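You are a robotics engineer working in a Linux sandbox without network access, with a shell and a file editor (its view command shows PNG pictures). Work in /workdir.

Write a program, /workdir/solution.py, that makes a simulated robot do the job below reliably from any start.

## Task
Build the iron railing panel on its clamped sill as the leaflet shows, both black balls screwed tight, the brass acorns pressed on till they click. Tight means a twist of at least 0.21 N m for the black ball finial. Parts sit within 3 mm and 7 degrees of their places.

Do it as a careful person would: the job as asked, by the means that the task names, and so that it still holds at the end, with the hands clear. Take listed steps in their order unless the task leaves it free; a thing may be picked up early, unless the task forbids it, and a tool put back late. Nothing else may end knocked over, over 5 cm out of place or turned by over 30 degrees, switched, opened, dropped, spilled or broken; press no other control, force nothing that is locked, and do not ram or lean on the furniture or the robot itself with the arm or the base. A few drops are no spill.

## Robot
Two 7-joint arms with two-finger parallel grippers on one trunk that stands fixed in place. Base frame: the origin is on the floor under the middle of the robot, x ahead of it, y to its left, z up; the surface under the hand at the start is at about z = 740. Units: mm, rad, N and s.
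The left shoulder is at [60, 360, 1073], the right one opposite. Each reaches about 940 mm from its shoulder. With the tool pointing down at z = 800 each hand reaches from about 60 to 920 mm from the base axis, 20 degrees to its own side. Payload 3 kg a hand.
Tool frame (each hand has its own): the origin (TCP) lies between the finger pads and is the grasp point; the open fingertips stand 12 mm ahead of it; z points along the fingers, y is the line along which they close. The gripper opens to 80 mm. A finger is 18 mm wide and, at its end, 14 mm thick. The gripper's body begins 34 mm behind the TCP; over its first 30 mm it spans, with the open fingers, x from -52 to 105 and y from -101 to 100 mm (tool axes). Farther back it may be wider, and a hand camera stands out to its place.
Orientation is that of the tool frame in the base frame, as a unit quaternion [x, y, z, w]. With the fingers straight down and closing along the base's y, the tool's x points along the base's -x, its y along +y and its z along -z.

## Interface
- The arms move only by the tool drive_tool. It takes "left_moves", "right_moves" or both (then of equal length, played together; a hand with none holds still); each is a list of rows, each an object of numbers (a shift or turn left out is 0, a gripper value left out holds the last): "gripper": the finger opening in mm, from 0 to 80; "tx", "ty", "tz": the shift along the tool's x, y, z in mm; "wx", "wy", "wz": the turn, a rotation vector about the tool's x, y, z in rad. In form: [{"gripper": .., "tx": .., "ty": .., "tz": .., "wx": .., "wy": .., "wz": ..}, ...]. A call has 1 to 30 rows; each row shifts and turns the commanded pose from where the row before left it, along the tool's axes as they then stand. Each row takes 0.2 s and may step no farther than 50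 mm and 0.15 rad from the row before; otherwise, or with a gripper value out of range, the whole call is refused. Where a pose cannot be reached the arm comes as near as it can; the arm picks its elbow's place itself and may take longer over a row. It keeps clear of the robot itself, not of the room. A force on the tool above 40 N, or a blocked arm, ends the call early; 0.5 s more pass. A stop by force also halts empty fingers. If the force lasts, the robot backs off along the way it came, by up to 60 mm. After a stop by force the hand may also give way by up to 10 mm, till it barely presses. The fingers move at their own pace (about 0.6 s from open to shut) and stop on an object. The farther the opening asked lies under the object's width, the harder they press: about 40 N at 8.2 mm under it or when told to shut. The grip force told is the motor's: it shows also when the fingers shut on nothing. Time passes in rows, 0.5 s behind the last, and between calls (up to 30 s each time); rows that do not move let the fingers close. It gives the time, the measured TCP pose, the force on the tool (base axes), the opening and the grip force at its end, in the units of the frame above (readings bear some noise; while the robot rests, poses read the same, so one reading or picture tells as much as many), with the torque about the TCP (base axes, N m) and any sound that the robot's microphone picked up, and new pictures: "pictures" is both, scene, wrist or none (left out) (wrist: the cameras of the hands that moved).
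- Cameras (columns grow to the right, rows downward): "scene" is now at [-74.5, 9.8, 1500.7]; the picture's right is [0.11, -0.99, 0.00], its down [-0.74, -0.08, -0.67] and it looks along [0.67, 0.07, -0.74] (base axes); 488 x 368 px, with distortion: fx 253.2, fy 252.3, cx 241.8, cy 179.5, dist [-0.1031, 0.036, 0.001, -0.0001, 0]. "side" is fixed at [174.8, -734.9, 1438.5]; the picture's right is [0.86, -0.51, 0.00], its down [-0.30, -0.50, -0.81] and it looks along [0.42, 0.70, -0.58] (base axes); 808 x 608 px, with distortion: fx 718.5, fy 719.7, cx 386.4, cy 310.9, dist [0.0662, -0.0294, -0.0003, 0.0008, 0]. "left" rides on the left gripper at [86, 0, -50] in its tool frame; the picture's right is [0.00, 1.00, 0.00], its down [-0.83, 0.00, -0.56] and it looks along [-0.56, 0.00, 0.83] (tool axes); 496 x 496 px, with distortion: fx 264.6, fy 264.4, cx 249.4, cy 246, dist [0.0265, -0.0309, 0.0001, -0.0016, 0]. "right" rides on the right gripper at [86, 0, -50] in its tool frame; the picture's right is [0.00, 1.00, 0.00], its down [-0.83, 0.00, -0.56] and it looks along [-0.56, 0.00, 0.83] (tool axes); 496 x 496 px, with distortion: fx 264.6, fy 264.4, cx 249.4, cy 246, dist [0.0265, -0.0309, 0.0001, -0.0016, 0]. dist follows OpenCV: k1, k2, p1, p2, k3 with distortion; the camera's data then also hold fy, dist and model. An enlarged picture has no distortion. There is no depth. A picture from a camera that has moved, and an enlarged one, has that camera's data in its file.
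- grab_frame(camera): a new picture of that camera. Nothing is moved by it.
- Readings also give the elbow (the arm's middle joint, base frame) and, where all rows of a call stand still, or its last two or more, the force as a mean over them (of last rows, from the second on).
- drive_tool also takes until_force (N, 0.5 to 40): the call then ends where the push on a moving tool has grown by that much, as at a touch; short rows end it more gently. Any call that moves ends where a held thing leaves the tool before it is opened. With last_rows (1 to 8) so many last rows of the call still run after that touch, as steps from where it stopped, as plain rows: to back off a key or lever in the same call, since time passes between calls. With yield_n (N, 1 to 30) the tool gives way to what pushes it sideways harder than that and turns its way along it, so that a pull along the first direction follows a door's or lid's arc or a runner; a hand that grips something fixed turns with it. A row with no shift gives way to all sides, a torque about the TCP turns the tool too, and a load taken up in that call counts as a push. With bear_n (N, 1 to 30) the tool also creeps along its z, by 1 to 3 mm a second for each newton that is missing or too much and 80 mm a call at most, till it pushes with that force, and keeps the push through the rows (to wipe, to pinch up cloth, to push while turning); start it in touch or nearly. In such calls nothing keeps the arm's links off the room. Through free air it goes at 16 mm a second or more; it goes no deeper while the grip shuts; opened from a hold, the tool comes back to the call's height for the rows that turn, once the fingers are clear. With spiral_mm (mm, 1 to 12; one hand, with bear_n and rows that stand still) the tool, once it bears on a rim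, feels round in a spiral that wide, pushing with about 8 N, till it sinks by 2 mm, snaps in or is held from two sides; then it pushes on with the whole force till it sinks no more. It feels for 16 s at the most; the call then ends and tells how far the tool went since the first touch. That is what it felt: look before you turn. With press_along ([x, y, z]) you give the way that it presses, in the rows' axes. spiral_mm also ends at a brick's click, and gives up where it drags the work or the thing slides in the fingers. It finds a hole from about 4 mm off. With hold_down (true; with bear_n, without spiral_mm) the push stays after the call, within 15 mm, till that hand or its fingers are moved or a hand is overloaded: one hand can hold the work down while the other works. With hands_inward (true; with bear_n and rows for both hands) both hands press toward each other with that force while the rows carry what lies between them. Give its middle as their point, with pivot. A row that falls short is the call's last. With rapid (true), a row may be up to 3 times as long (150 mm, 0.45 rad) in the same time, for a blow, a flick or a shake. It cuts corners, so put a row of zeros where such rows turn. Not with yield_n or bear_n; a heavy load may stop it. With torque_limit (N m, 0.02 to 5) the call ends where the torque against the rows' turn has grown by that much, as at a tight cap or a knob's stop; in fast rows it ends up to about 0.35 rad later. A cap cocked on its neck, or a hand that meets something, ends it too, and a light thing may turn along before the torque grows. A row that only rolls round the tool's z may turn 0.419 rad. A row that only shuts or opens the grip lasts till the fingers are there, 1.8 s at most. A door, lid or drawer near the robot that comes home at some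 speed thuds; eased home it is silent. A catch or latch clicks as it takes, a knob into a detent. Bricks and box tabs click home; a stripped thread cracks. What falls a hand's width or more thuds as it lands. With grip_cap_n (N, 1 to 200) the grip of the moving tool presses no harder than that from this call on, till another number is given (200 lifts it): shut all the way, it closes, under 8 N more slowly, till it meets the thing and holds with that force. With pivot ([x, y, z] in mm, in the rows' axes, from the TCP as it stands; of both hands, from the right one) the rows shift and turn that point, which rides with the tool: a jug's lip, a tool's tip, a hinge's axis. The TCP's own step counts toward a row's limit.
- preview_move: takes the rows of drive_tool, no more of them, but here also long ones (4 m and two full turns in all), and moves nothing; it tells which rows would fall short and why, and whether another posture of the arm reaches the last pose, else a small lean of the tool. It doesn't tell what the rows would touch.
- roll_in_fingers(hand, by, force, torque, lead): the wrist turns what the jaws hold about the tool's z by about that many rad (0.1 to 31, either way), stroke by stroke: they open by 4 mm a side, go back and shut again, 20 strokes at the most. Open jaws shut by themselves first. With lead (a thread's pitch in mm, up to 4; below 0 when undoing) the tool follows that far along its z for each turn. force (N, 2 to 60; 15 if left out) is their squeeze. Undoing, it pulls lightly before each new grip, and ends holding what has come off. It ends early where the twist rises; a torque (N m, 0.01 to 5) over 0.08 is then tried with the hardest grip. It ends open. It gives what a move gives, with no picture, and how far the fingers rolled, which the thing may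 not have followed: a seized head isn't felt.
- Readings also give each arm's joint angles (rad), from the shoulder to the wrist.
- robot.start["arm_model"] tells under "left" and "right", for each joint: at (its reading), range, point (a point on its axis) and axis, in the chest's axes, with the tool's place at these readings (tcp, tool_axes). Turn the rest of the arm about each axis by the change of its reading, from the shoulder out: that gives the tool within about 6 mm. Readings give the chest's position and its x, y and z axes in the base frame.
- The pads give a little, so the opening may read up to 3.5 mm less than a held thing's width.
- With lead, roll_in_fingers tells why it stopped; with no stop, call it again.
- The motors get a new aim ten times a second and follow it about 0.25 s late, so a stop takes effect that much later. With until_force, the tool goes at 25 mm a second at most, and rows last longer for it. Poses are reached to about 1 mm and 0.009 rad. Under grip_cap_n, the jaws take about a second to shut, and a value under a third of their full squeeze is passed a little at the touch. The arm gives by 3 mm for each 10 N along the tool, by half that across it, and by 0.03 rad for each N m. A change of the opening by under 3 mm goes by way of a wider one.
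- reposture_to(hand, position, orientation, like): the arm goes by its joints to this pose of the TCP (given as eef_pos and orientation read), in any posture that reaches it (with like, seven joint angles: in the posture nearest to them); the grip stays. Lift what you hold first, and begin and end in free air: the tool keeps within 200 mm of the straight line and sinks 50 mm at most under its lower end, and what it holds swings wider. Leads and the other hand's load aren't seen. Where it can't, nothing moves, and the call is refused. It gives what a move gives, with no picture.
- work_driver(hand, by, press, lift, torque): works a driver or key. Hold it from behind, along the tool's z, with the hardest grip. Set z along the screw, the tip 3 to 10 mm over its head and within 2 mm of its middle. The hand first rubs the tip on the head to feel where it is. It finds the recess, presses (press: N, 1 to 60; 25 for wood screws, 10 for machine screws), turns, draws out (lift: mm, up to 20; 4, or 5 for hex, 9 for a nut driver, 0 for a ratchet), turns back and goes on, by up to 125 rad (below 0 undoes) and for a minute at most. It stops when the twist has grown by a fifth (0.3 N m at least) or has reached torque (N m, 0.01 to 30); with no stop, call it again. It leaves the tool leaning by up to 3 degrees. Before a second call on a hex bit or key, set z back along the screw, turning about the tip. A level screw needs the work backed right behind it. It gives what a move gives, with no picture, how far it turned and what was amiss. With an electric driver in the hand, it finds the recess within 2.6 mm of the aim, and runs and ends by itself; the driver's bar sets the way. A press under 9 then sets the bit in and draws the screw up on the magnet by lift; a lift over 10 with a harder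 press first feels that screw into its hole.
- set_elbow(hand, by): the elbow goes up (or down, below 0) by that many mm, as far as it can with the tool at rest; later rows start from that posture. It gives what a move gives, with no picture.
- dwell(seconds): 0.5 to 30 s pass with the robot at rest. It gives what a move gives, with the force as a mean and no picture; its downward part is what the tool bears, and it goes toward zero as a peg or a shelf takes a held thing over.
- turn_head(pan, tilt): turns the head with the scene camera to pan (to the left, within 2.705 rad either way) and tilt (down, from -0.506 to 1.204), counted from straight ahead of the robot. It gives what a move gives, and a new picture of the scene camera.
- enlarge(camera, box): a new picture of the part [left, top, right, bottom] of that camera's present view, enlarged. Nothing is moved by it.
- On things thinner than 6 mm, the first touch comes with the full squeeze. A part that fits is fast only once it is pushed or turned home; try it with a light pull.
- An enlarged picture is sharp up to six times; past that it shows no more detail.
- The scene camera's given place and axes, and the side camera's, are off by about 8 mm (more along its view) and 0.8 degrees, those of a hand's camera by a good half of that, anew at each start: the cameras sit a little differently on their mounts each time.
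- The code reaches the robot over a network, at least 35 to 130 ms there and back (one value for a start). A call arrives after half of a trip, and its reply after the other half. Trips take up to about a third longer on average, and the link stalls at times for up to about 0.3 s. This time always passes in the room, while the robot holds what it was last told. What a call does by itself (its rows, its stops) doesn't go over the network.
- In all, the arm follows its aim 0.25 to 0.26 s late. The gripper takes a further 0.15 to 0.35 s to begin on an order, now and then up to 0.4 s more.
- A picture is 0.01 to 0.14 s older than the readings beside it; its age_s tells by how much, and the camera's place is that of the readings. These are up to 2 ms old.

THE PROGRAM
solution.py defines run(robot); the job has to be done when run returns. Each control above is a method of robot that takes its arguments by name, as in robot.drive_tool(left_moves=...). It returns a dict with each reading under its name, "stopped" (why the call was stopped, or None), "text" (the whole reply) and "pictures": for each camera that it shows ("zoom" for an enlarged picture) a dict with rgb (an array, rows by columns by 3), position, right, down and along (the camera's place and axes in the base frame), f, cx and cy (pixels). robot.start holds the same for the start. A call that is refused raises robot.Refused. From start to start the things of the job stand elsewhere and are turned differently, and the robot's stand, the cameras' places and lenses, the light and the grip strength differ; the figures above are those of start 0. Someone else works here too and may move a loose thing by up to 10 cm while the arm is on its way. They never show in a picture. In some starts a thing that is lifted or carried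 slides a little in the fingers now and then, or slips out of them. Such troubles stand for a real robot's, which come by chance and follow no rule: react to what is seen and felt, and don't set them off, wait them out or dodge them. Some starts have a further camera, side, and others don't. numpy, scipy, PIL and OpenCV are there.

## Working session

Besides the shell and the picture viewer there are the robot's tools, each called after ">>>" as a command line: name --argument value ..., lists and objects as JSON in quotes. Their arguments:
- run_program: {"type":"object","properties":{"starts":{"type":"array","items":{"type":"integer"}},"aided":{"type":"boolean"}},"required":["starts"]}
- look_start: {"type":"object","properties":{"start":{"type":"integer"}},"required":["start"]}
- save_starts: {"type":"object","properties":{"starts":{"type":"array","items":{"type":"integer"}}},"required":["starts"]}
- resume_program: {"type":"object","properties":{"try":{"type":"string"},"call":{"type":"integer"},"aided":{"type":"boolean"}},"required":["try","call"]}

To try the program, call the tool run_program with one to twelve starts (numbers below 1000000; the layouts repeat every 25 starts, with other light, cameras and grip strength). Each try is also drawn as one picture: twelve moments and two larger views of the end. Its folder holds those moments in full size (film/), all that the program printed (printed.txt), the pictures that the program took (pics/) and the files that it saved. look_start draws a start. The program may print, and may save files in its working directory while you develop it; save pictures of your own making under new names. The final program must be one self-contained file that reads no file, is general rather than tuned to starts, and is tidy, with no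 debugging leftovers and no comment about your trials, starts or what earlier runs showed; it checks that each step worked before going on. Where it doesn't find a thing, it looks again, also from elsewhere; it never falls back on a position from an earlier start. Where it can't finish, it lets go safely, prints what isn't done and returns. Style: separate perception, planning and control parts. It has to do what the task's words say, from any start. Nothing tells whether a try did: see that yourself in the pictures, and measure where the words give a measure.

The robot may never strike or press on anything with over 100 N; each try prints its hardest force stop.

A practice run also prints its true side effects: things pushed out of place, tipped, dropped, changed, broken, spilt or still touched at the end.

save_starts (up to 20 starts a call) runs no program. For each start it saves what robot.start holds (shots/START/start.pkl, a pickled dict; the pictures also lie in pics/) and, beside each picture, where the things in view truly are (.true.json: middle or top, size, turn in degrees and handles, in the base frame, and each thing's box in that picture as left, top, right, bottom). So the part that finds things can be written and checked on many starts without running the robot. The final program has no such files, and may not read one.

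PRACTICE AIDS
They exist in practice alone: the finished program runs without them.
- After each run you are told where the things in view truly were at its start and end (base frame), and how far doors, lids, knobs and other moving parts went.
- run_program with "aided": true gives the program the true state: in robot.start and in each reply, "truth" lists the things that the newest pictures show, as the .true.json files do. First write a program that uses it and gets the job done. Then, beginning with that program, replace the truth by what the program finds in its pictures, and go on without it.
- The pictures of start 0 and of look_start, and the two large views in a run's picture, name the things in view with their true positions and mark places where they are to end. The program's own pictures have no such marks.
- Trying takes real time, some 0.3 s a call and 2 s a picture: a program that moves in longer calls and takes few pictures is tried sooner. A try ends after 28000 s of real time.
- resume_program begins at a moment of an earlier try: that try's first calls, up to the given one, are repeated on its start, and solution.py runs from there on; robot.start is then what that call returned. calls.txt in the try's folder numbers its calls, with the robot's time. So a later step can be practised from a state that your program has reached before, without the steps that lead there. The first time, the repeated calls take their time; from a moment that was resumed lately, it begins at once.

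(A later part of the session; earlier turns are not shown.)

>>> run_program --starts '[250,251,253,254,258,259,260,262,263,265,269,270]'

```text
start 250: the program ran to its end; ended at 1728 s after 883 calls; force stops 0; side effects: none; picture: runs/049_start250/film.png
truly, at the start (base frame, mm): twisted bar middle [655.0, 465.0, 835.0], turned -90.0 degrees; twisted bar middle [655.0, 405.0, 835.0], turned -90.0 degrees; twisted bar middle [655.0, 345.0, 835.0], turned -90.0 degrees; plain end post middle [555.0, 435.0, 834.0], turned -90.0 degrees; plain end post middle [555.0, 375.0, 834.0], turned -90.0 degrees; heart scroll middle [853.0, -306.0, 748.0], turned -61.0 degrees; heart scroll middle [436.0, -194.0, 748.0], turned -52.0 degrees; heart scroll middle [558.0, -127.0, 752.0], turned -127.0 degrees; heart scroll middle [798.0, -180.0, 748.0], turned 91.0 degrees; punched top rail middle [500.0, 105.0, 751.0], turned -105.0 degrees; black ball finial middle [479.0, 543.0, 759.0], turned 129.0 degrees; black ball finial middle [737.0, 218.0, 759.0], turned 40.0 degrees; brass acorn finial middle [631.0, -409.0, 761.0], turned -78.0 degrees; brass acorn finial middle [667.0, -33.0, 761.0], turned -64.0 degrees; brass acorn finial middle [745.0, -95.0, 761.0], turned 165.0 degrees
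truly, at the end (base frame, mm): twisted bar middle [615.0, 145.0, 836.0], turned -90.0 degrees; twisted bar middle [615.0, 70.0, 836.0], turned -90.0 degrees; twisted bar middle [615.0, -5.0, 836.0], turned -90.0 degrees; plain end post middle [616.0, 220.0, 835.0], turned -90.0 degrees; plain end post middle [616.0, -80.0, 835.0], turned -90.0 degrees; heart scroll middle [615.0, 108.0, 793.0], turned 90.0 degrees; heart scroll middle [615.0, 32.0, 793.0], turned -90.0 degrees; heart scroll middle [615.0, -42.0, 793.0], turned 90.0 degrees; heart scroll middle [615.0, 183.0, 793.0], turned 90.0 degrees; punched top rail middle [616.0, 70.0, 908.0], turned -90.0 degrees; black ball finial middle [616.0, 220.0, 931.0], turned 139.0 degrees; black ball finial middle [616.0, -80.0, 931.0], turned 3.0 degrees; brass acorn finial middle [615.0, 145.0, 934.0], turned -78.0 degrees; brass acorn finial middle [615.0, -6.0, 934.0], turned -176.0 degrees; brass acorn finial middle [615.0, 70.0, 934.0], turned 8.0 degrees
The panel is built.

start 251: the program ran to its end; ended at 2117 s after 1107 calls; force stops 0; side effects: none; picture: runs/049_start251/film.png
truly, at the start (base frame, mm): twisted bar middle [605.0, 365.0, 835.0], turned -90.0 degrees; twisted bar middle [605.0, 305.0, 835.0], turned -90.0 degrees; twisted bar middle [605.0, 245.0, 835.0], turned -90.0 degrees; plain end post middle [505.0, 335.0, 834.0], turned -90.0 degrees; plain end post middle [505.0, 275.0, 834.0], turned -90.0 degrees; heart scroll middle [753.0, -276.0, 748.0], turned 120.0 degrees; heart scroll middle [520.0, -63.0, 753.0], turned -149.0 degrees; heart scroll middle [521.0, -180.0, 753.0], turned -24.0 degrees; heart scroll middle [632.0, -60.0, 750.0],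 turned -119.0 degrees; punched top rail middle [400.0, -69.0, 756.0], turned -97.0 degrees; black ball finial middle [482.0, 76.0, 759.0], turned 63.0 degrees; black ball finial middle [664.0, 307.0, 759.0], turned 161.0 degrees; brass acorn finial middle [474.0, -392.0, 761.0], turned 159.0 degrees; brass acorn finial middle [470.0, -284.0, 761.0], turned -86.0 degrees; brass acorn finial middle [384.0, -363.0, 761.0], turned 114.0 degrees; leaflet middle [817.0, 37.0, 873.0], turned -86.0 degrees
truly, at the end (base frame, mm): twisted bar middle [565.0, -30.0, 836.0], turned -90.0 degrees; twisted bar middle [565.0, 45.0, 836.0], turned 0.0 degrees; twisted bar middle [565.0, -106.0, 836.0], turned -90.0 degrees; plain end post middle [565.0, 120.0, 835.0], turned -91.0 degrees; plain end post middle [565.0, -180.0, 835.0], turned -89.0 degrees; heart scroll middle [565.0, -142.0, 793.0], turned -90.0 degrees; heart scroll middle [565.0, 8.0, 793.0], turned 90.0 degrees; heart scroll middle [565.0, -67.0, 793.0], turned 90.0 degrees; heart scroll middle [565.0, 83.0, 793.0], turned 90.0 degrees; punched top rail middle [566.0, -29.0, 908.0], turned -90.0 degrees; black ball finial middle [565.0, -180.0, 931.0], turned 93.0 degrees; black ball finial middle [565.0, 120.0, 931.0], turned 138.0 degrees; brass acorn finial middle [565.0, -30.0, 934.0], turned 1.0 degrees; brass acorn finial middle [565.0, -106.0, 934.0], turned -63.0 degrees; brass acorn finial middle [566.0, 45.0, 934.0], turned 113.0 degrees
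Setback: the scroll has slipped in the right hand.
Setback: the scroll has slipped in the right hand.
Setback: the bar has slipped in the left hand.
The panel is built.

start 253: the program ran to its end; ended at 1819 s after 955 calls; force stops 0; side effects: none; picture: runs/049_start253/film.png
truly, at the start (base frame, mm): twisted bar middle [605.0, 465.0, 835.0], turned -90.0 degrees; twisted bar middle [605.0, 405.0, 835.0], turned -90.0 degrees; twisted bar middle [605.0, 345.0, 835.0], turned -90.0 degrees; plain end post middle [505.0, 435.0, 834.0], turned -90.0 degrees; plain end post middle [505.0, 375.0, 834.0], turned -90.0 degrees; heart scroll middle [352.0, -65.0, 748.0], turned -90.0 degrees; heart scroll middle [841.0, -280.0, 748.0], turned -3.0 degrees; heart scroll middle [520.0, -29.0, 760.0], turned 64.0 degrees; heart scroll middle [439.0, -391.0, 748.0], turned 96.0 degrees; punched top rail middle [462.0, 56.0, 752.0], turned -100.0 degrees; black ball finial middle [739.0, 404.0, 759.0], turned 18.0 degrees; black ball finial middle [366.0, 282.0, 759.0], turned -106.0 degrees; brass acorn finial middle [482.0, -187.0, 761.0], turned -158.0 degrees; brass acorn finial middle [415.0, -260.0, 761.0], turned -47.0 degrees; brass acorn finial middle [662.0, -261.0, 761.0], turned 98.0 degrees; leaflet middle [843.0, 56.0, 873.0], turned -95.0 degrees
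truly, at the end (base frame, mm): twisted bar middle [565.0, 145.0, 836.0], turned -90.0 degrees; twisted bar middle [565.0, -5.0, 836.0], turned -90.0 degrees; twisted bar middle [565.0, 70.0, 836.0], turned -90.0 degrees; plain end post middle [566.0, 220.0, 835.0], turned -90.0 degrees; plain end post middle [566.0, -80.0, 835.0], turned -90.0 degrees; heart scroll middle [565.0, 32.0, 793.0], turned -90.0 degrees; heart scroll middle [565.0, 107.0, 793.0], turned 90.0 degrees; heart scroll middle [565.0, 182.0, 793.0], turned 90.0 degrees; heart scroll middle [565.0, -42.0, 793.0], turned 90.0 degrees; punched top rail middle [566.0, 69.0, 908.0], turned -90.0 degrees; black ball finial middle [566.0, 220.0, 931.0], turned 5.0 degrees; black ball finial middle [566.0, -80.0, 931.0], turned 2.0 degrees; brass acorn finial middle [565.0, -5.0, 934.0], turned 179.0 degrees; brass acorn finial middle [565.0, 144.0, 934.0], turned -47.0 degrees; brass acorn finial middle [565.0, 70.0, 934.0], turned 76.0 degrees
The panel is built.

start 254: the program ran to its end; ended at 1760 s after 898 calls; force stops 0; side effects: none; picture: runs/049_start254/film.png
truly, at the start (base frame, mm): twisted bar middle [605.0, 315.0, 835.0], turned -90.0 degrees; twisted bar middle [605.0, 255.0, 835.0], turned -90.0 degrees; twisted bar middle [605.0, 195.0, 835.0], turned -90.0 degrees; plain end post middle [505.0, 285.0, 834.0], turned -90.0 degrees; plain end post middle [505.0, 225.0, 834.0], turned -90.0 degrees; heart scroll middle [528.0, -223.0, 767.0], turned 68.0 degrees; heart scroll middle [471.0, -354.0, 748.0], turned -129.0 degrees; heart scroll middle [371.0, -271.0, 748.0], turned -177.0 degrees; heart scroll middle [683.0, -308.0, 748.0], turned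 9.0 degrees; punched top rail middle [406.0, 2.0, 755.0], turned -94.0 degrees; black ball finial middle [645.0, 50.0, 759.0], turned -9.0 degrees; black ball finial middle [404.0, 333.0, 759.0], turned 57.0 degrees; brass acorn finial middle [517.0, -28.0, 761.0], turned -33.0 degrees; brass acorn finial middle [432.0, -517.0, 761.0], turned -34.0 degrees; brass acorn finial middle [473.0, -449.0, 761.0], turned -5.0 degrees; leaflet middle [862.0, -161.0, 873.0], turned -91.0 degrees
truly, at the end (base frame, mm): twisted bar middle [565.0, -155.0, 836.0], turned -90.0 degrees; twisted bar middle [565.0, -5.0, 836.0], turned -90.0 degrees; twisted bar middle [565.0, -80.0, 836.0], turned -90.0 degrees; plain end post middle [565.0, -230.0, 835.0], turned -91.0 degrees; plain end post middle [565.0, 69.0, 835.0], turned -90.0 degrees; heart scroll middle [565.0, 32.0, 793.0], turned -90.0 degrees; heart scroll middle [565.0, -192.0, 793.0], turned -90.0 degrees; heart scroll middle [565.0, -118.0, 793.0], turned -90.0 degrees; heart scroll middle [565.0, -43.0, 793.0], turned -90.0 degrees; punched top rail middle [566.0, -81.0, 908.0], turned -90.0 degrees; black ball finial middle [565.0, 70.0, 931.0], turned -41.0 degrees; black ball finial middle [565.0, -230.0, 931.0], turned 1.0 degrees; brass acorn finial middle [565.0, -155.0, 934.0], turned -55.0 degrees; brass acorn finial middle [565.0, -5.0, 934.0], turned 168.0 degrees; brass acorn finial middle [565.0, -80.0, 934.0], turned -163.0 degrees
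The panel is built.

start 258: the program ran to its end; ended at 1596 s after 823 calls; force stops 0; side effects: none; picture: runs/049_start258/film.png
truly, at the start (base frame, mm): twisted bar middle [605.0, 415.0, 835.0], turned -90.0 degrees; twisted bar middle [605.0, 355.0, 835.0], turned -90.0 degrees; twisted bar middle [605.0, 295.0, 835.0], turned -90.0 degrees; plain end post middle [505.0, 385.0, 834.0], turned -90.0 degrees; plain end post middle [505.0, 325.0, 834.0], turned -90.0 degrees; heart scroll middle [730.0, -400.0, 748.0], turned -60.0 degrees; heart scroll middle [574.0, -435.0, 757.0], turned -110.0 degrees; heart scroll middle [629.0, 19.0, 750.0], turned -47.0 degrees; heart scroll middle [409.0, -397.0, 748.0], turned -178.0 degrees; punched top rail middle [441.0, -26.0, 756.0], turned -99.0 degrees; black ball finial middle [778.0, 303.0, 759.0], turned 111.0 degrees; black ball finial middle [390.0, 255.0, 759.0], turned 67.0 degrees; brass acorn finial middle [640.0, -117.0, 761.0], turned 70.0 degrees; brass acorn finial middle [425.0, -285.0, 761.0], turned -65.0 degrees; brass acorn finial middle [370.0, -114.0, 761.0], turned -83.0 degrees; leaflet middle [837.0, -62.0, 873.0], turned -77.0 degrees
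truly, at the end (base frame, mm): twisted bar middle [565.0, 95.0, 836.0], turned -90.0 degrees; twisted bar middle [565.0, 20.0, 836.0], turned -90.0 degrees; twisted bar middle [565.0, -55.0, 836.0], turned -90.0 degrees; plain end post middle [565.0, 170.0, 835.0], turned -92.0 degrees; plain end post middle [565.0, -130.0, 835.0], turned -90.0 degrees; heart scroll middle [565.0, -18.0, 793.0], turned 90.0 degrees; heart scroll middle [565.0, -93.0, 793.0], turned -90.0 degrees; heart scroll middle [565.0, 133.0, 793.0], turned 90.0 degrees; heart scroll middle [565.0, 58.0, 793.0], turned 90.0 degrees; punched top rail middle [565.0, 20.0, 908.0], turned -90.0 degrees; black ball finial middle [565.0, 170.0, 931.0], turned 136.0 degrees; black ball finial middle [565.0, -130.0, 931.0], turned 49.0 degrees; brass acorn finial middle [565.0, -55.0, 934.0], turned 48.0 degrees; brass acorn finial middle [565.0, 95.0, 934.0], turned -65.0 degrees; brass acorn finial middle [565.0, 20.0, 934.0], turned -105.0 degrees
The panel is built.

start 259: the program ran to its end; ended at 1925 s after 1048 calls; force stops 0; side effects: none; picture: runs/049_start259/film.png
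truly, at the start (base frame, mm): twisted bar middle [505.0, 365.0, 835.0], turned -90.0 degrees; twisted bar middle [505.0, 305.0, 835.0], turned -90.0 degrees; twisted bar middle [505.0, 245.0, 835.0], turned -90.0 degrees; plain end post middle [405.0, 335.0, 834.0], turned -90.0 degrees; plain end post middle [405.0, 275.0, 834.0], turned -90.0 degrees; heart scroll middle [513.0, -23.0, 752.0], turned 19.0 degrees; heart scroll middle [265.0, -238.0, 748.0], turned 92.0 degrees; heart scroll middle [471.0, -281.0, 765.0], turned 11.0 degrees; heart scroll middle [430.0, -199.0, 756.0], turned -12.0 degrees; punched top rail middle [322.0, 82.0, 756.0], turned -86.0 degrees; black ball finial middle [585.0, 168.0, 759.0], turned 10.0 degrees; black ball finial middle [677.0, 289.0, 759.0], turned -177.0 degrees; brass acorn finial middle [289.0, -457.0, 761.0], turned -174.0 degrees; brass acorn finial middle [340.0, -342.0, 761.0], turned 132.0 degrees; brass acorn finial middle [725.0, -296.0, 761.0], turned 115.0 degrees; leaflet middle [773.0, 8.0, 873.0], turned -89.0 degrees
truly, at the end (base frame, mm): twisted bar middle [466.0, 45.0, 836.0], turned -90.0 degrees; twisted bar middle [465.0, -105.0, 836.0], turned -90.0 degrees; twisted bar middle [465.0, -30.0, 836.0], turned -90.0 degrees; plain end post middle [466.0, 120.0, 835.0], turned -91.0 degrees; plain end post middle [466.0, -180.0, 835.0], turned -91.0 degrees; heart scroll middle [465.0, 83.0, 793.0], turned 90.0 degrees; heart scroll middle [465.0, -67.0, 793.0], turned 90.0 degrees; heart scroll middle [465.0, -143.0, 793.0], turned -90.0 degrees; heart scroll middle [465.0, 7.0, 793.0], turned -90.0 degrees; punched top rail middle [466.0, -30.0, 908.0], turned -90.0 degrees; black ball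 finial middle [466.0, -180.0, 931.0], turned 95.0 degrees; black ball finial middle [466.0, 120.0, 931.0], turned 180.0 degrees; brass acorn finial middle [466.0, 45.0, 934.0], turned 31.0 degrees; brass acorn finial middle [465.0, -105.0, 934.0], turned 111.0 degrees; brass acorn finial middle [465.0, -30.0, 934.0], turned 93.0 degrees
Setback: the scroll has slipped in the right hand.
Setback: the scroll has slipped in the right hand.
Setback: the scroll cannot be put in as it is held.
Setback: the ball has slipped in the left hand.
The panel is built.

start 260: the program ran to its end; ended at 1833 s after 975 calls; force stops 0; side effects: none; picture: runs/049_start260/film.png
truly, at the start (base frame, mm): twisted bar middle [555.0, 415.0, 835.0], turned -90.0 degrees; twisted bar middle [555.0, 355.0, 835.0], turned -90.0 degrees; twisted bar middle [555.0, 295.0, 835.0], turned -90.0 degrees; plain end post middle [455.0, 385.0, 834.0], turned -90.0 degrees; plain end post middle [455.0, 325.0, 834.0], turned -90.0 degrees; heart scroll middle [576.0, -109.0, 750.0], turned -127.0 degrees; heart scroll middle [422.0, -281.0, 748.0], turned -12.0 degrees; heart scroll middle [332.0, 35.0, 748.0], turned -5.0 degrees; heart scroll middle [313.0, -283.0, 748.0], turned -51.0 degrees; punched top rail middle [412.0, 50.0, 753.0], turned -93.0 degrees; black ball finial middle [468.0, 124.0, 759.0], turned 55.0 degrees; black ball finial middle [662.0, 73.0, 759.0], turned -97.0 degrees; brass acorn finial middle [666.0, -167.0, 761.0], turned 153.0 degrees; brass acorn finial middle [470.0, -486.0, 761.0], turned -135.0 degrees; brass acorn finial middle [311.0, -110.0, 761.0], turned -89.0 degrees; leaflet middle [822.0, -48.0, 873.0], turned -85.0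 degrees
truly, at the end (base frame, mm): twisted bar middle [516.0, 94.0, 836.0], turned -90.0 degrees; twisted bar middle [515.0, 19.0, 836.0], turned -90.0 degrees; twisted bar middle [515.0, -55.0, 836.0], turned 180.0 degrees; plain end post middle [515.0, -130.0, 835.0], turned -91.0 degrees; plain end post middle [515.0, 170.0, 835.0], turned -90.0 degrees; heart scroll middle [515.0, 57.0, 793.0], turned 90.0 degrees; heart scroll middle [515.0, -93.0, 793.0], turned -90.0 degrees; heart scroll middle [515.0, 132.0, 793.0], turned -90.0 degrees; heart scroll middle [515.0, -18.0, 793.0], turned 90.0 degrees; punched top rail middle [516.0, 20.0, 908.0], turned -90.0 degrees; black ball finial middle [515.0, 170.0, 931.0], turned 49.0 degrees; black ball finial middle [515.0, -130.0, 931.0], turned -133.0 degrees; brass acorn finial middle [515.0, -54.0, 934.0], turned 128.0 degrees; brass acorn finial middle [516.0, 95.0, 934.0], turned 67.0 degrees; brass acorn finial middle [515.0, 19.0, 934.0], turned -63.0 degrees
Setback: the bar has slipped in the left hand.
Setback: the acorn has slipped in the left hand.
The panel is built.

start 262: the program ran to its end; ended at 1827 s after 952 calls; force stops 0; side effects: none; picture: runs/049_start262/film.png
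truly, at the start (base frame, mm): twisted bar middle [655.0, 465.0, 835.0], turned -90.0 degrees; twisted bar middle [655.0, 405.0, 835.0], turned -90.0 degrees; twisted bar middle [655.0, 345.0, 835.0], turned -90.0 degrees; plain end post middle [555.0, 435.0, 834.0], turned -90.0 degrees; plain end post middle [555.0, 375.0, 834.0], turned -90.0 degrees; heart scroll middle [796.0, -248.0, 748.0], turned 20.0 degrees; heart scroll middle [677.0, -25.0, 750.0], turned -99.0 degrees; heart scroll middle [483.0, -448.0, 748.0], turned -59.0 degrees; heart scroll middle [400.0, -121.0, 748.0], turned 94.0 degrees; punched top rail middle [477.0, 177.0, 756.0], turned -91.0 degrees; black ball finial middle [423.0, 212.0, 759.0], turned 135.0 degrees; black ball finial middle [690.0, 583.0, 759.0], turned 170.0 degrees; brass acorn finial middle [623.0, -429.0, 761.0], turned 46.0 degrees; brass acorn finial middle [741.0, -116.0, 761.0], turned -152.0 degrees; brass acorn finial middle [567.0, -423.0, 761.0], turned 86.0 degrees
truly, at the end (base frame, mm): twisted bar middle [616.0, 145.0, 836.0], turned -90.0 degrees; twisted bar middle [615.0, 70.0, 836.0], turned -90.0 degrees; twisted bar middle [615.0, -5.0, 836.0], turned -90.0 degrees; plain end post middle [616.0, 219.0, 835.0], turned -90.0 degrees; plain end post middle [615.0, -80.0, 835.0], turned -89.0 degrees; heart scroll middle [615.0, 108.0, 793.0], turned 90.0 degrees; heart scroll middle [615.0, 182.0, 793.0], turned 90.0 degrees; heart scroll middle [615.0, 32.0, 793.0], turned 90.0 degrees; heart scroll middle [615.0, -43.0, 793.0], turned -90.0 degrees; punched top rail middle [615.0, 69.0, 908.0], turned -90.0 degrees; black ball finial middle [616.0, 219.0, 931.0], turned 138.0 degrees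; black ball finial middle [615.0, -80.0, 931.0], turned 140.0 degrees; brass acorn finial middle [616.0, 145.0, 934.0], turned 40.0 degrees; brass acorn finial middle [615.0, -5.0, 934.0], turned -174.0 degrees; brass acorn finial middle [615.0, 70.0, 934.0], turned -73.0 degrees
Setback: the ball has slipped in the left hand.
Setback: the ball has slipped in the left hand.
Setback: the acorn has slipped in the right hand.
The panel is built.

start 263: the program ran to its end; ended at 1782 s after 964 calls; force stops 0; side effects: none; picture: runs/049_start263/film.png
truly, at the start (base frame, mm): twisted bar middle [605.0, 315.0, 835.0], turned -90.0 degrees; twisted bar middle [605.0, 255.0, 835.0], turned -90.0 degrees; twisted bar middle [605.0, 195.0, 835.0], turned -90.0 degrees; plain end post middle [505.0, 285.0, 834.0], turned -90.0 degrees; plain end post middle [505.0, 225.0, 834.0], turned -90.0 degrees; heart scroll middle [393.0, -437.0, 748.0], turned -27.0 degrees; heart scroll middle [508.0, -200.0, 750.0], turned 6.0 degrees; heart scroll middle [490.0, -142.0, 754.0], turned 140.0 degrees; heart scroll middle [616.0, -176.0, 750.0], turned 178.0 degrees; punched top rail middle [432.0, -82.0, 756.0], turned -85.0 degrees; black ball finial middle [439.0, 226.0, 759.0], turned 100.0 degrees; black ball finial middle [393.0, 278.0, 759.0], turned 6.0 degrees; brass acorn finial middle [390.0, -333.0, 761.0], turned -152.0 degrees; brass acorn finial middle [694.0, -319.0, 761.0], turned -134.0 degrees; brass acorn finial middle [569.0, -557.0, 761.0], turned 20.0 degrees; leaflet middle [775.0, -37.0, 873.0], turned -94.0 degrees
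truly, at the end (base frame, mm): twisted bar middle [565.0, -5.0, 836.0], turned -90.0 degrees; twisted bar middle [565.0, -80.0, 836.0], turned -90.0 degrees; twisted bar middle [565.0, -155.0, 836.0], turned -90.0 degrees; plain end post middle [565.0, -230.0, 835.0], turned -91.0 degrees; plain end post middle [565.0, 70.0, 835.0], turned -90.0 degrees; heart scroll middle [565.0, 32.0, 793.0], turned 90.0 degrees; heart scroll middle [565.0, -43.0, 793.0], turned 90.0 degrees; heart scroll middle [565.0, -193.0, 793.0], turned -90.0 degrees; heart scroll middle [565.0, -117.0, 793.0], turned 89.0 degrees; punched top rail middle [566.0, -81.0, 908.0], turned -90.0 degrees; black ball finial middle [566.0, -230.0, 931.0], turned 49.0 degrees; black ball finial middle [565.0, 70.0, 931.0], turned 3.0 degrees; brass acorn finial middle [565.0, -80.0, 934.0], turned 58.0 degrees; brass acorn finial middle [565.0, -155.0, 934.0], turned -157.0 degrees; brass acorn finial middle [565.0, -5.0, 934.0], turned 21.0 degrees
The panel is built.

start 265: the program ran to its end; ended at 1787 s after 929 calls; force stops 0; side effects: none; picture: runs/049_start265/film.png
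truly, at the start (base frame, mm): twisted bar middle [555.0, 365.0, 835.0], turned -90.0 degrees; twisted bar middle [555.0, 305.0, 835.0], turned -90.0 degrees; twisted bar middle [555.0, 245.0, 835.0], turned -90.0 degrees; plain end post middle [455.0, 335.0, 834.0], turned -90.0 degrees; plain end post middle [455.0, 275.0, 834.0], turned -90.0 degrees; heart scroll middle [671.0, -186.0, 748.0], turned -179.0 degrees; heart scroll middle [433.0, -294.0, 748.0], turned 151.0 degrees; heart scroll middle [618.0, -32.0, 748.0], turned -19.0 degrees; heart scroll middle [499.0, -479.0, 749.0], turned 123.0 degrees; punched top rail middle [392.0, -28.0, 756.0], turned -91.0 degrees; black ball finial middle [353.0, 300.0, 759.0], turned -11.0 degrees; black ball finial middle [368.0, 426.0, 759.0], turned -1.0 degrees; brass acorn finial middle [624.0, -488.0, 761.0], turned -9.0 degrees; brass acorn finial middle [647.0, -300.0, 761.0], turned -64.0 degrees; brass acorn finial middle [340.0, -85.0, 761.0], turned 141.0 degrees; leaflet middle [833.0, 26.0, 873.0], turned -92.0 degrees
truly, at the end (base frame, mm): twisted bar middle [515.0, 45.0, 836.0], turned -91.0 degrees; twisted bar middle [515.0, -31.0, 836.0], turned -90.0 degrees; twisted bar middle [515.0, -106.0, 836.0], turned -90.0 degrees; plain end post middle [516.0, 119.0, 835.0], turned -90.0 degrees; plain end post middle [516.0, -180.0, 835.0], turned -90.0 degrees; heart scroll middle [515.0, -143.0, 793.0], turned -90.0 degrees; heart scroll middle [515.0, 7.0, 793.0], turned 90.0 degrees; heart scroll middle [515.0, 83.0, 793.0], turned -90.0 degrees; heart scroll middle [515.0, -68.0, 793.0], turned -90.0 degrees; punched top rail middle [516.0, -31.0, 908.0], turned -90.0 degrees; black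 ball finial middle [516.0, -180.0, 931.0], turned 94.0 degrees; black ball finial middle [516.0, 119.0, 931.0], turned 140.0 degrees; brass acorn finial middle [515.0, 45.0, 934.0], turned 58.0 degrees; brass acorn finial middle [515.0, -31.0, 934.0], turned 138.0 degrees; brass acorn finial middle [515.0, -106.0, 934.0], turned 118.0 degrees
The panel is built.

start 269: the program ran to its end; ended at 1808 s after 954 calls; force stops 0; side effects: none; picture: runs/049_start269/film.png
truly, at the start (base frame, mm): twisted bar middle [605.0, 365.0, 835.0], turned -90.0 degrees; twisted bar middle [605.0, 305.0, 835.0], turned -90.0 degrees; twisted bar middle [605.0, 245.0, 835.0], turned -90.0 degrees; plain end post middle [505.0, 335.0, 834.0], turned -90.0 degrees; plain end post middle [505.0, 275.0, 834.0], turned -90.0 degrees; heart scroll middle [427.0, -470.0, 748.0], turned 22.0 degrees; heart scroll middle [765.0, -334.0, 748.0], turned -103.0 degrees; heart scroll middle [431.0, -423.0, 748.0], turned 50.0 degrees; heart scroll middle [730.0, -462.0, 748.0], turned 156.0 degrees; punched top rail middle [479.0, -117.0, 744.0], turned -93.0 degrees; black ball finial middle [631.0, 3.0, 759.0], turned 178.0 degrees; black ball finial middle [644.0, 447.0, 759.0], turned 142.0 degrees; brass acorn finial middle [657.0, -103.0, 761.0], turned -160.0 degrees; brass acorn finial middle [531.0, -502.0, 761.0], turned -103.0 degrees; brass acorn finial middle [695.0, -200.0, 761.0], turned 147.0 degrees
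truly, at the end (base frame, mm): twisted bar middle [565.0, 45.0, 836.0], turned -90.0 degrees; twisted bar middle [565.0, -30.0, 836.0], turned -90.0 degrees; twisted bar middle [565.0, -105.0, 836.0], turned -90.0 degrees; plain end post middle [566.0, -180.0, 835.0], turned -90.0 degrees; plain end post middle [565.0, 120.0, 835.0], turned -90.0 degrees; heart scroll middle [565.0, 8.0, 793.0], turned 90.0 degrees; heart scroll middle [565.0, -143.0, 793.0], turned -90.0 degrees; heart scroll middle [565.0, -68.0, 793.0], turned 90.0 degrees; heart scroll middle [565.0, 82.0, 793.0], turned 90.0 degrees; punched top rail middle [565.0, -30.0, 908.0], turned -89.0 degrees; black ball finial middle [566.0, -180.0, 931.0], turned -131.0 degrees; black ball finial middle [565.0, 120.0, 931.0], turned 140.0 degrees; brass acorn finial middle [565.0, -30.0, 934.0], turned -33.0 degrees; brass acorn finial middle [566.0, 45.0, 934.0], turned -103.0 degrees; brass acorn finial middle [565.0, -105.0, 934.0], turned 124.0 degrees
Setback: the scroll cannot be put in as it is held.
The panel is built.

start 270: the program ran to its end; ended at 1738 s after 918 calls; force stops 0; side effects: none; picture: runs/049_start270/film.png
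truly, at the start (base frame, mm): twisted bar middle [605.0, 315.0, 835.0], turned -90.0 degrees; twisted bar middle [605.0, 255.0, 835.0], turned -90.0 degrees; twisted bar middle [605.0, 195.0, 835.0], turned -90.0 degrees; plain end post middle [505.0, 285.0, 834.0], turned -90.0 degrees; plain end post middle [505.0, 225.0, 834.0], turned -90.0 degrees; heart scroll middle [453.0, -419.0, 748.0], turned -87.0 degrees; heart scroll middle [364.0, -203.0, 748.0], turned 171.0 degrees; heart scroll middle [507.0, -197.0, 750.0], turned 34.0 degrees; heart scroll middle [765.0, -410.0, 748.0], turned -80.0 degrees; punched top rail middle [425.0, -80.0, 756.0], turned -90.0 degrees; black ball finial middle [355.0, 60.0, 759.0], turned -106.0 degrees; black ball finial middle [769.0, 281.0, 759.0], turned 48.0 degrees; brass acorn finial middle [632.0, -235.0, 761.0], turned 32.0 degrees; brass acorn finial middle [360.0, -507.0, 761.0], turned -39.0 degrees; brass acorn finial middle [400.0, -327.0, 761.0], turned 22.0 degrees; leaflet middle [855.0, -42.0, 873.0], turned -86.0 degrees
truly, at the end (base frame, mm): twisted bar middle [565.0, -5.0, 836.0], turned -90.0 degrees; twisted bar middle [565.0, -80.0, 836.0], turned -90.0 degrees; twisted bar middle [565.0, -155.0, 836.0], turned -90.0 degrees; plain end post middle [565.0, -230.0, 835.0], turned -90.0 degrees; plain end post middle [565.0, 69.0, 835.0], turned -90.0 degrees; heart scroll middle [565.0, 33.0, 793.0], turned 90.0 degrees; heart scroll middle [565.0, -43.0, 793.0], turned -90.0 degrees; heart scroll middle [565.0, -117.0, 793.0], turned -90.0 degrees; heart scroll middle [565.0, -193.0, 793.0], turned -90.0 degrees; punched top rail middle [565.0, -81.0, 908.0], turned -90.0 degrees; black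 ball finial middle [565.0, -230.0, 931.0], turned -133.0 degrees; black ball finial middle [565.0, 69.0, 931.0], turned 4.0 degrees; brass acorn finial middle [565.0, -5.0, 934.0], turned -126.0 degrees; brass acorn finial middle [565.0, -80.0, 934.0], turned 164.0 degrees; brass acorn finial middle [565.0, -155.0, 934.0], turned 0.0 degrees
The panel is built.
```

```bash
cd /workdir; cmp solution.py /tmp/final_049.py && echo same; ls runs/049_start251 runs/049_start251/film; for d in runs/049_*; do echo $d $(grep -c "slipped" $d/printed.txt) $(grep -v Setback $d/printed.txt | tr '\n' ' '); done
```

```text
same
runs/049_start251:
calls.txt
film
film.png
pics
printed.txt
solution.py

runs/049_start251/film:
00_0s.png
01_42s.png
02_89s.png
03_190s.png
04_302s.png
05_470s.png
06_681s.png
07_841s.png
08_1037s.png
09_1374s.png
10_1804s.png
11_2117s.png
runs/049_start250 0 The panel is built.
runs/049_start251 3 The panel is built.
runs/049_start253 0 The panel is built.
runs/049_start254 0 The panel is built.
runs/049_start258 0 The panel is built.
runs/049_start259 3 The panel is built.
runs/049_start260 2 The panel is built.
runs/049_start262 3 The panel is built.
runs/049_start263 0 The panel is built.
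runs/049_start265 0 The panel is built.
runs/049_start269 0 The panel is built.
runs/049_start270 0 The panel is built.
```

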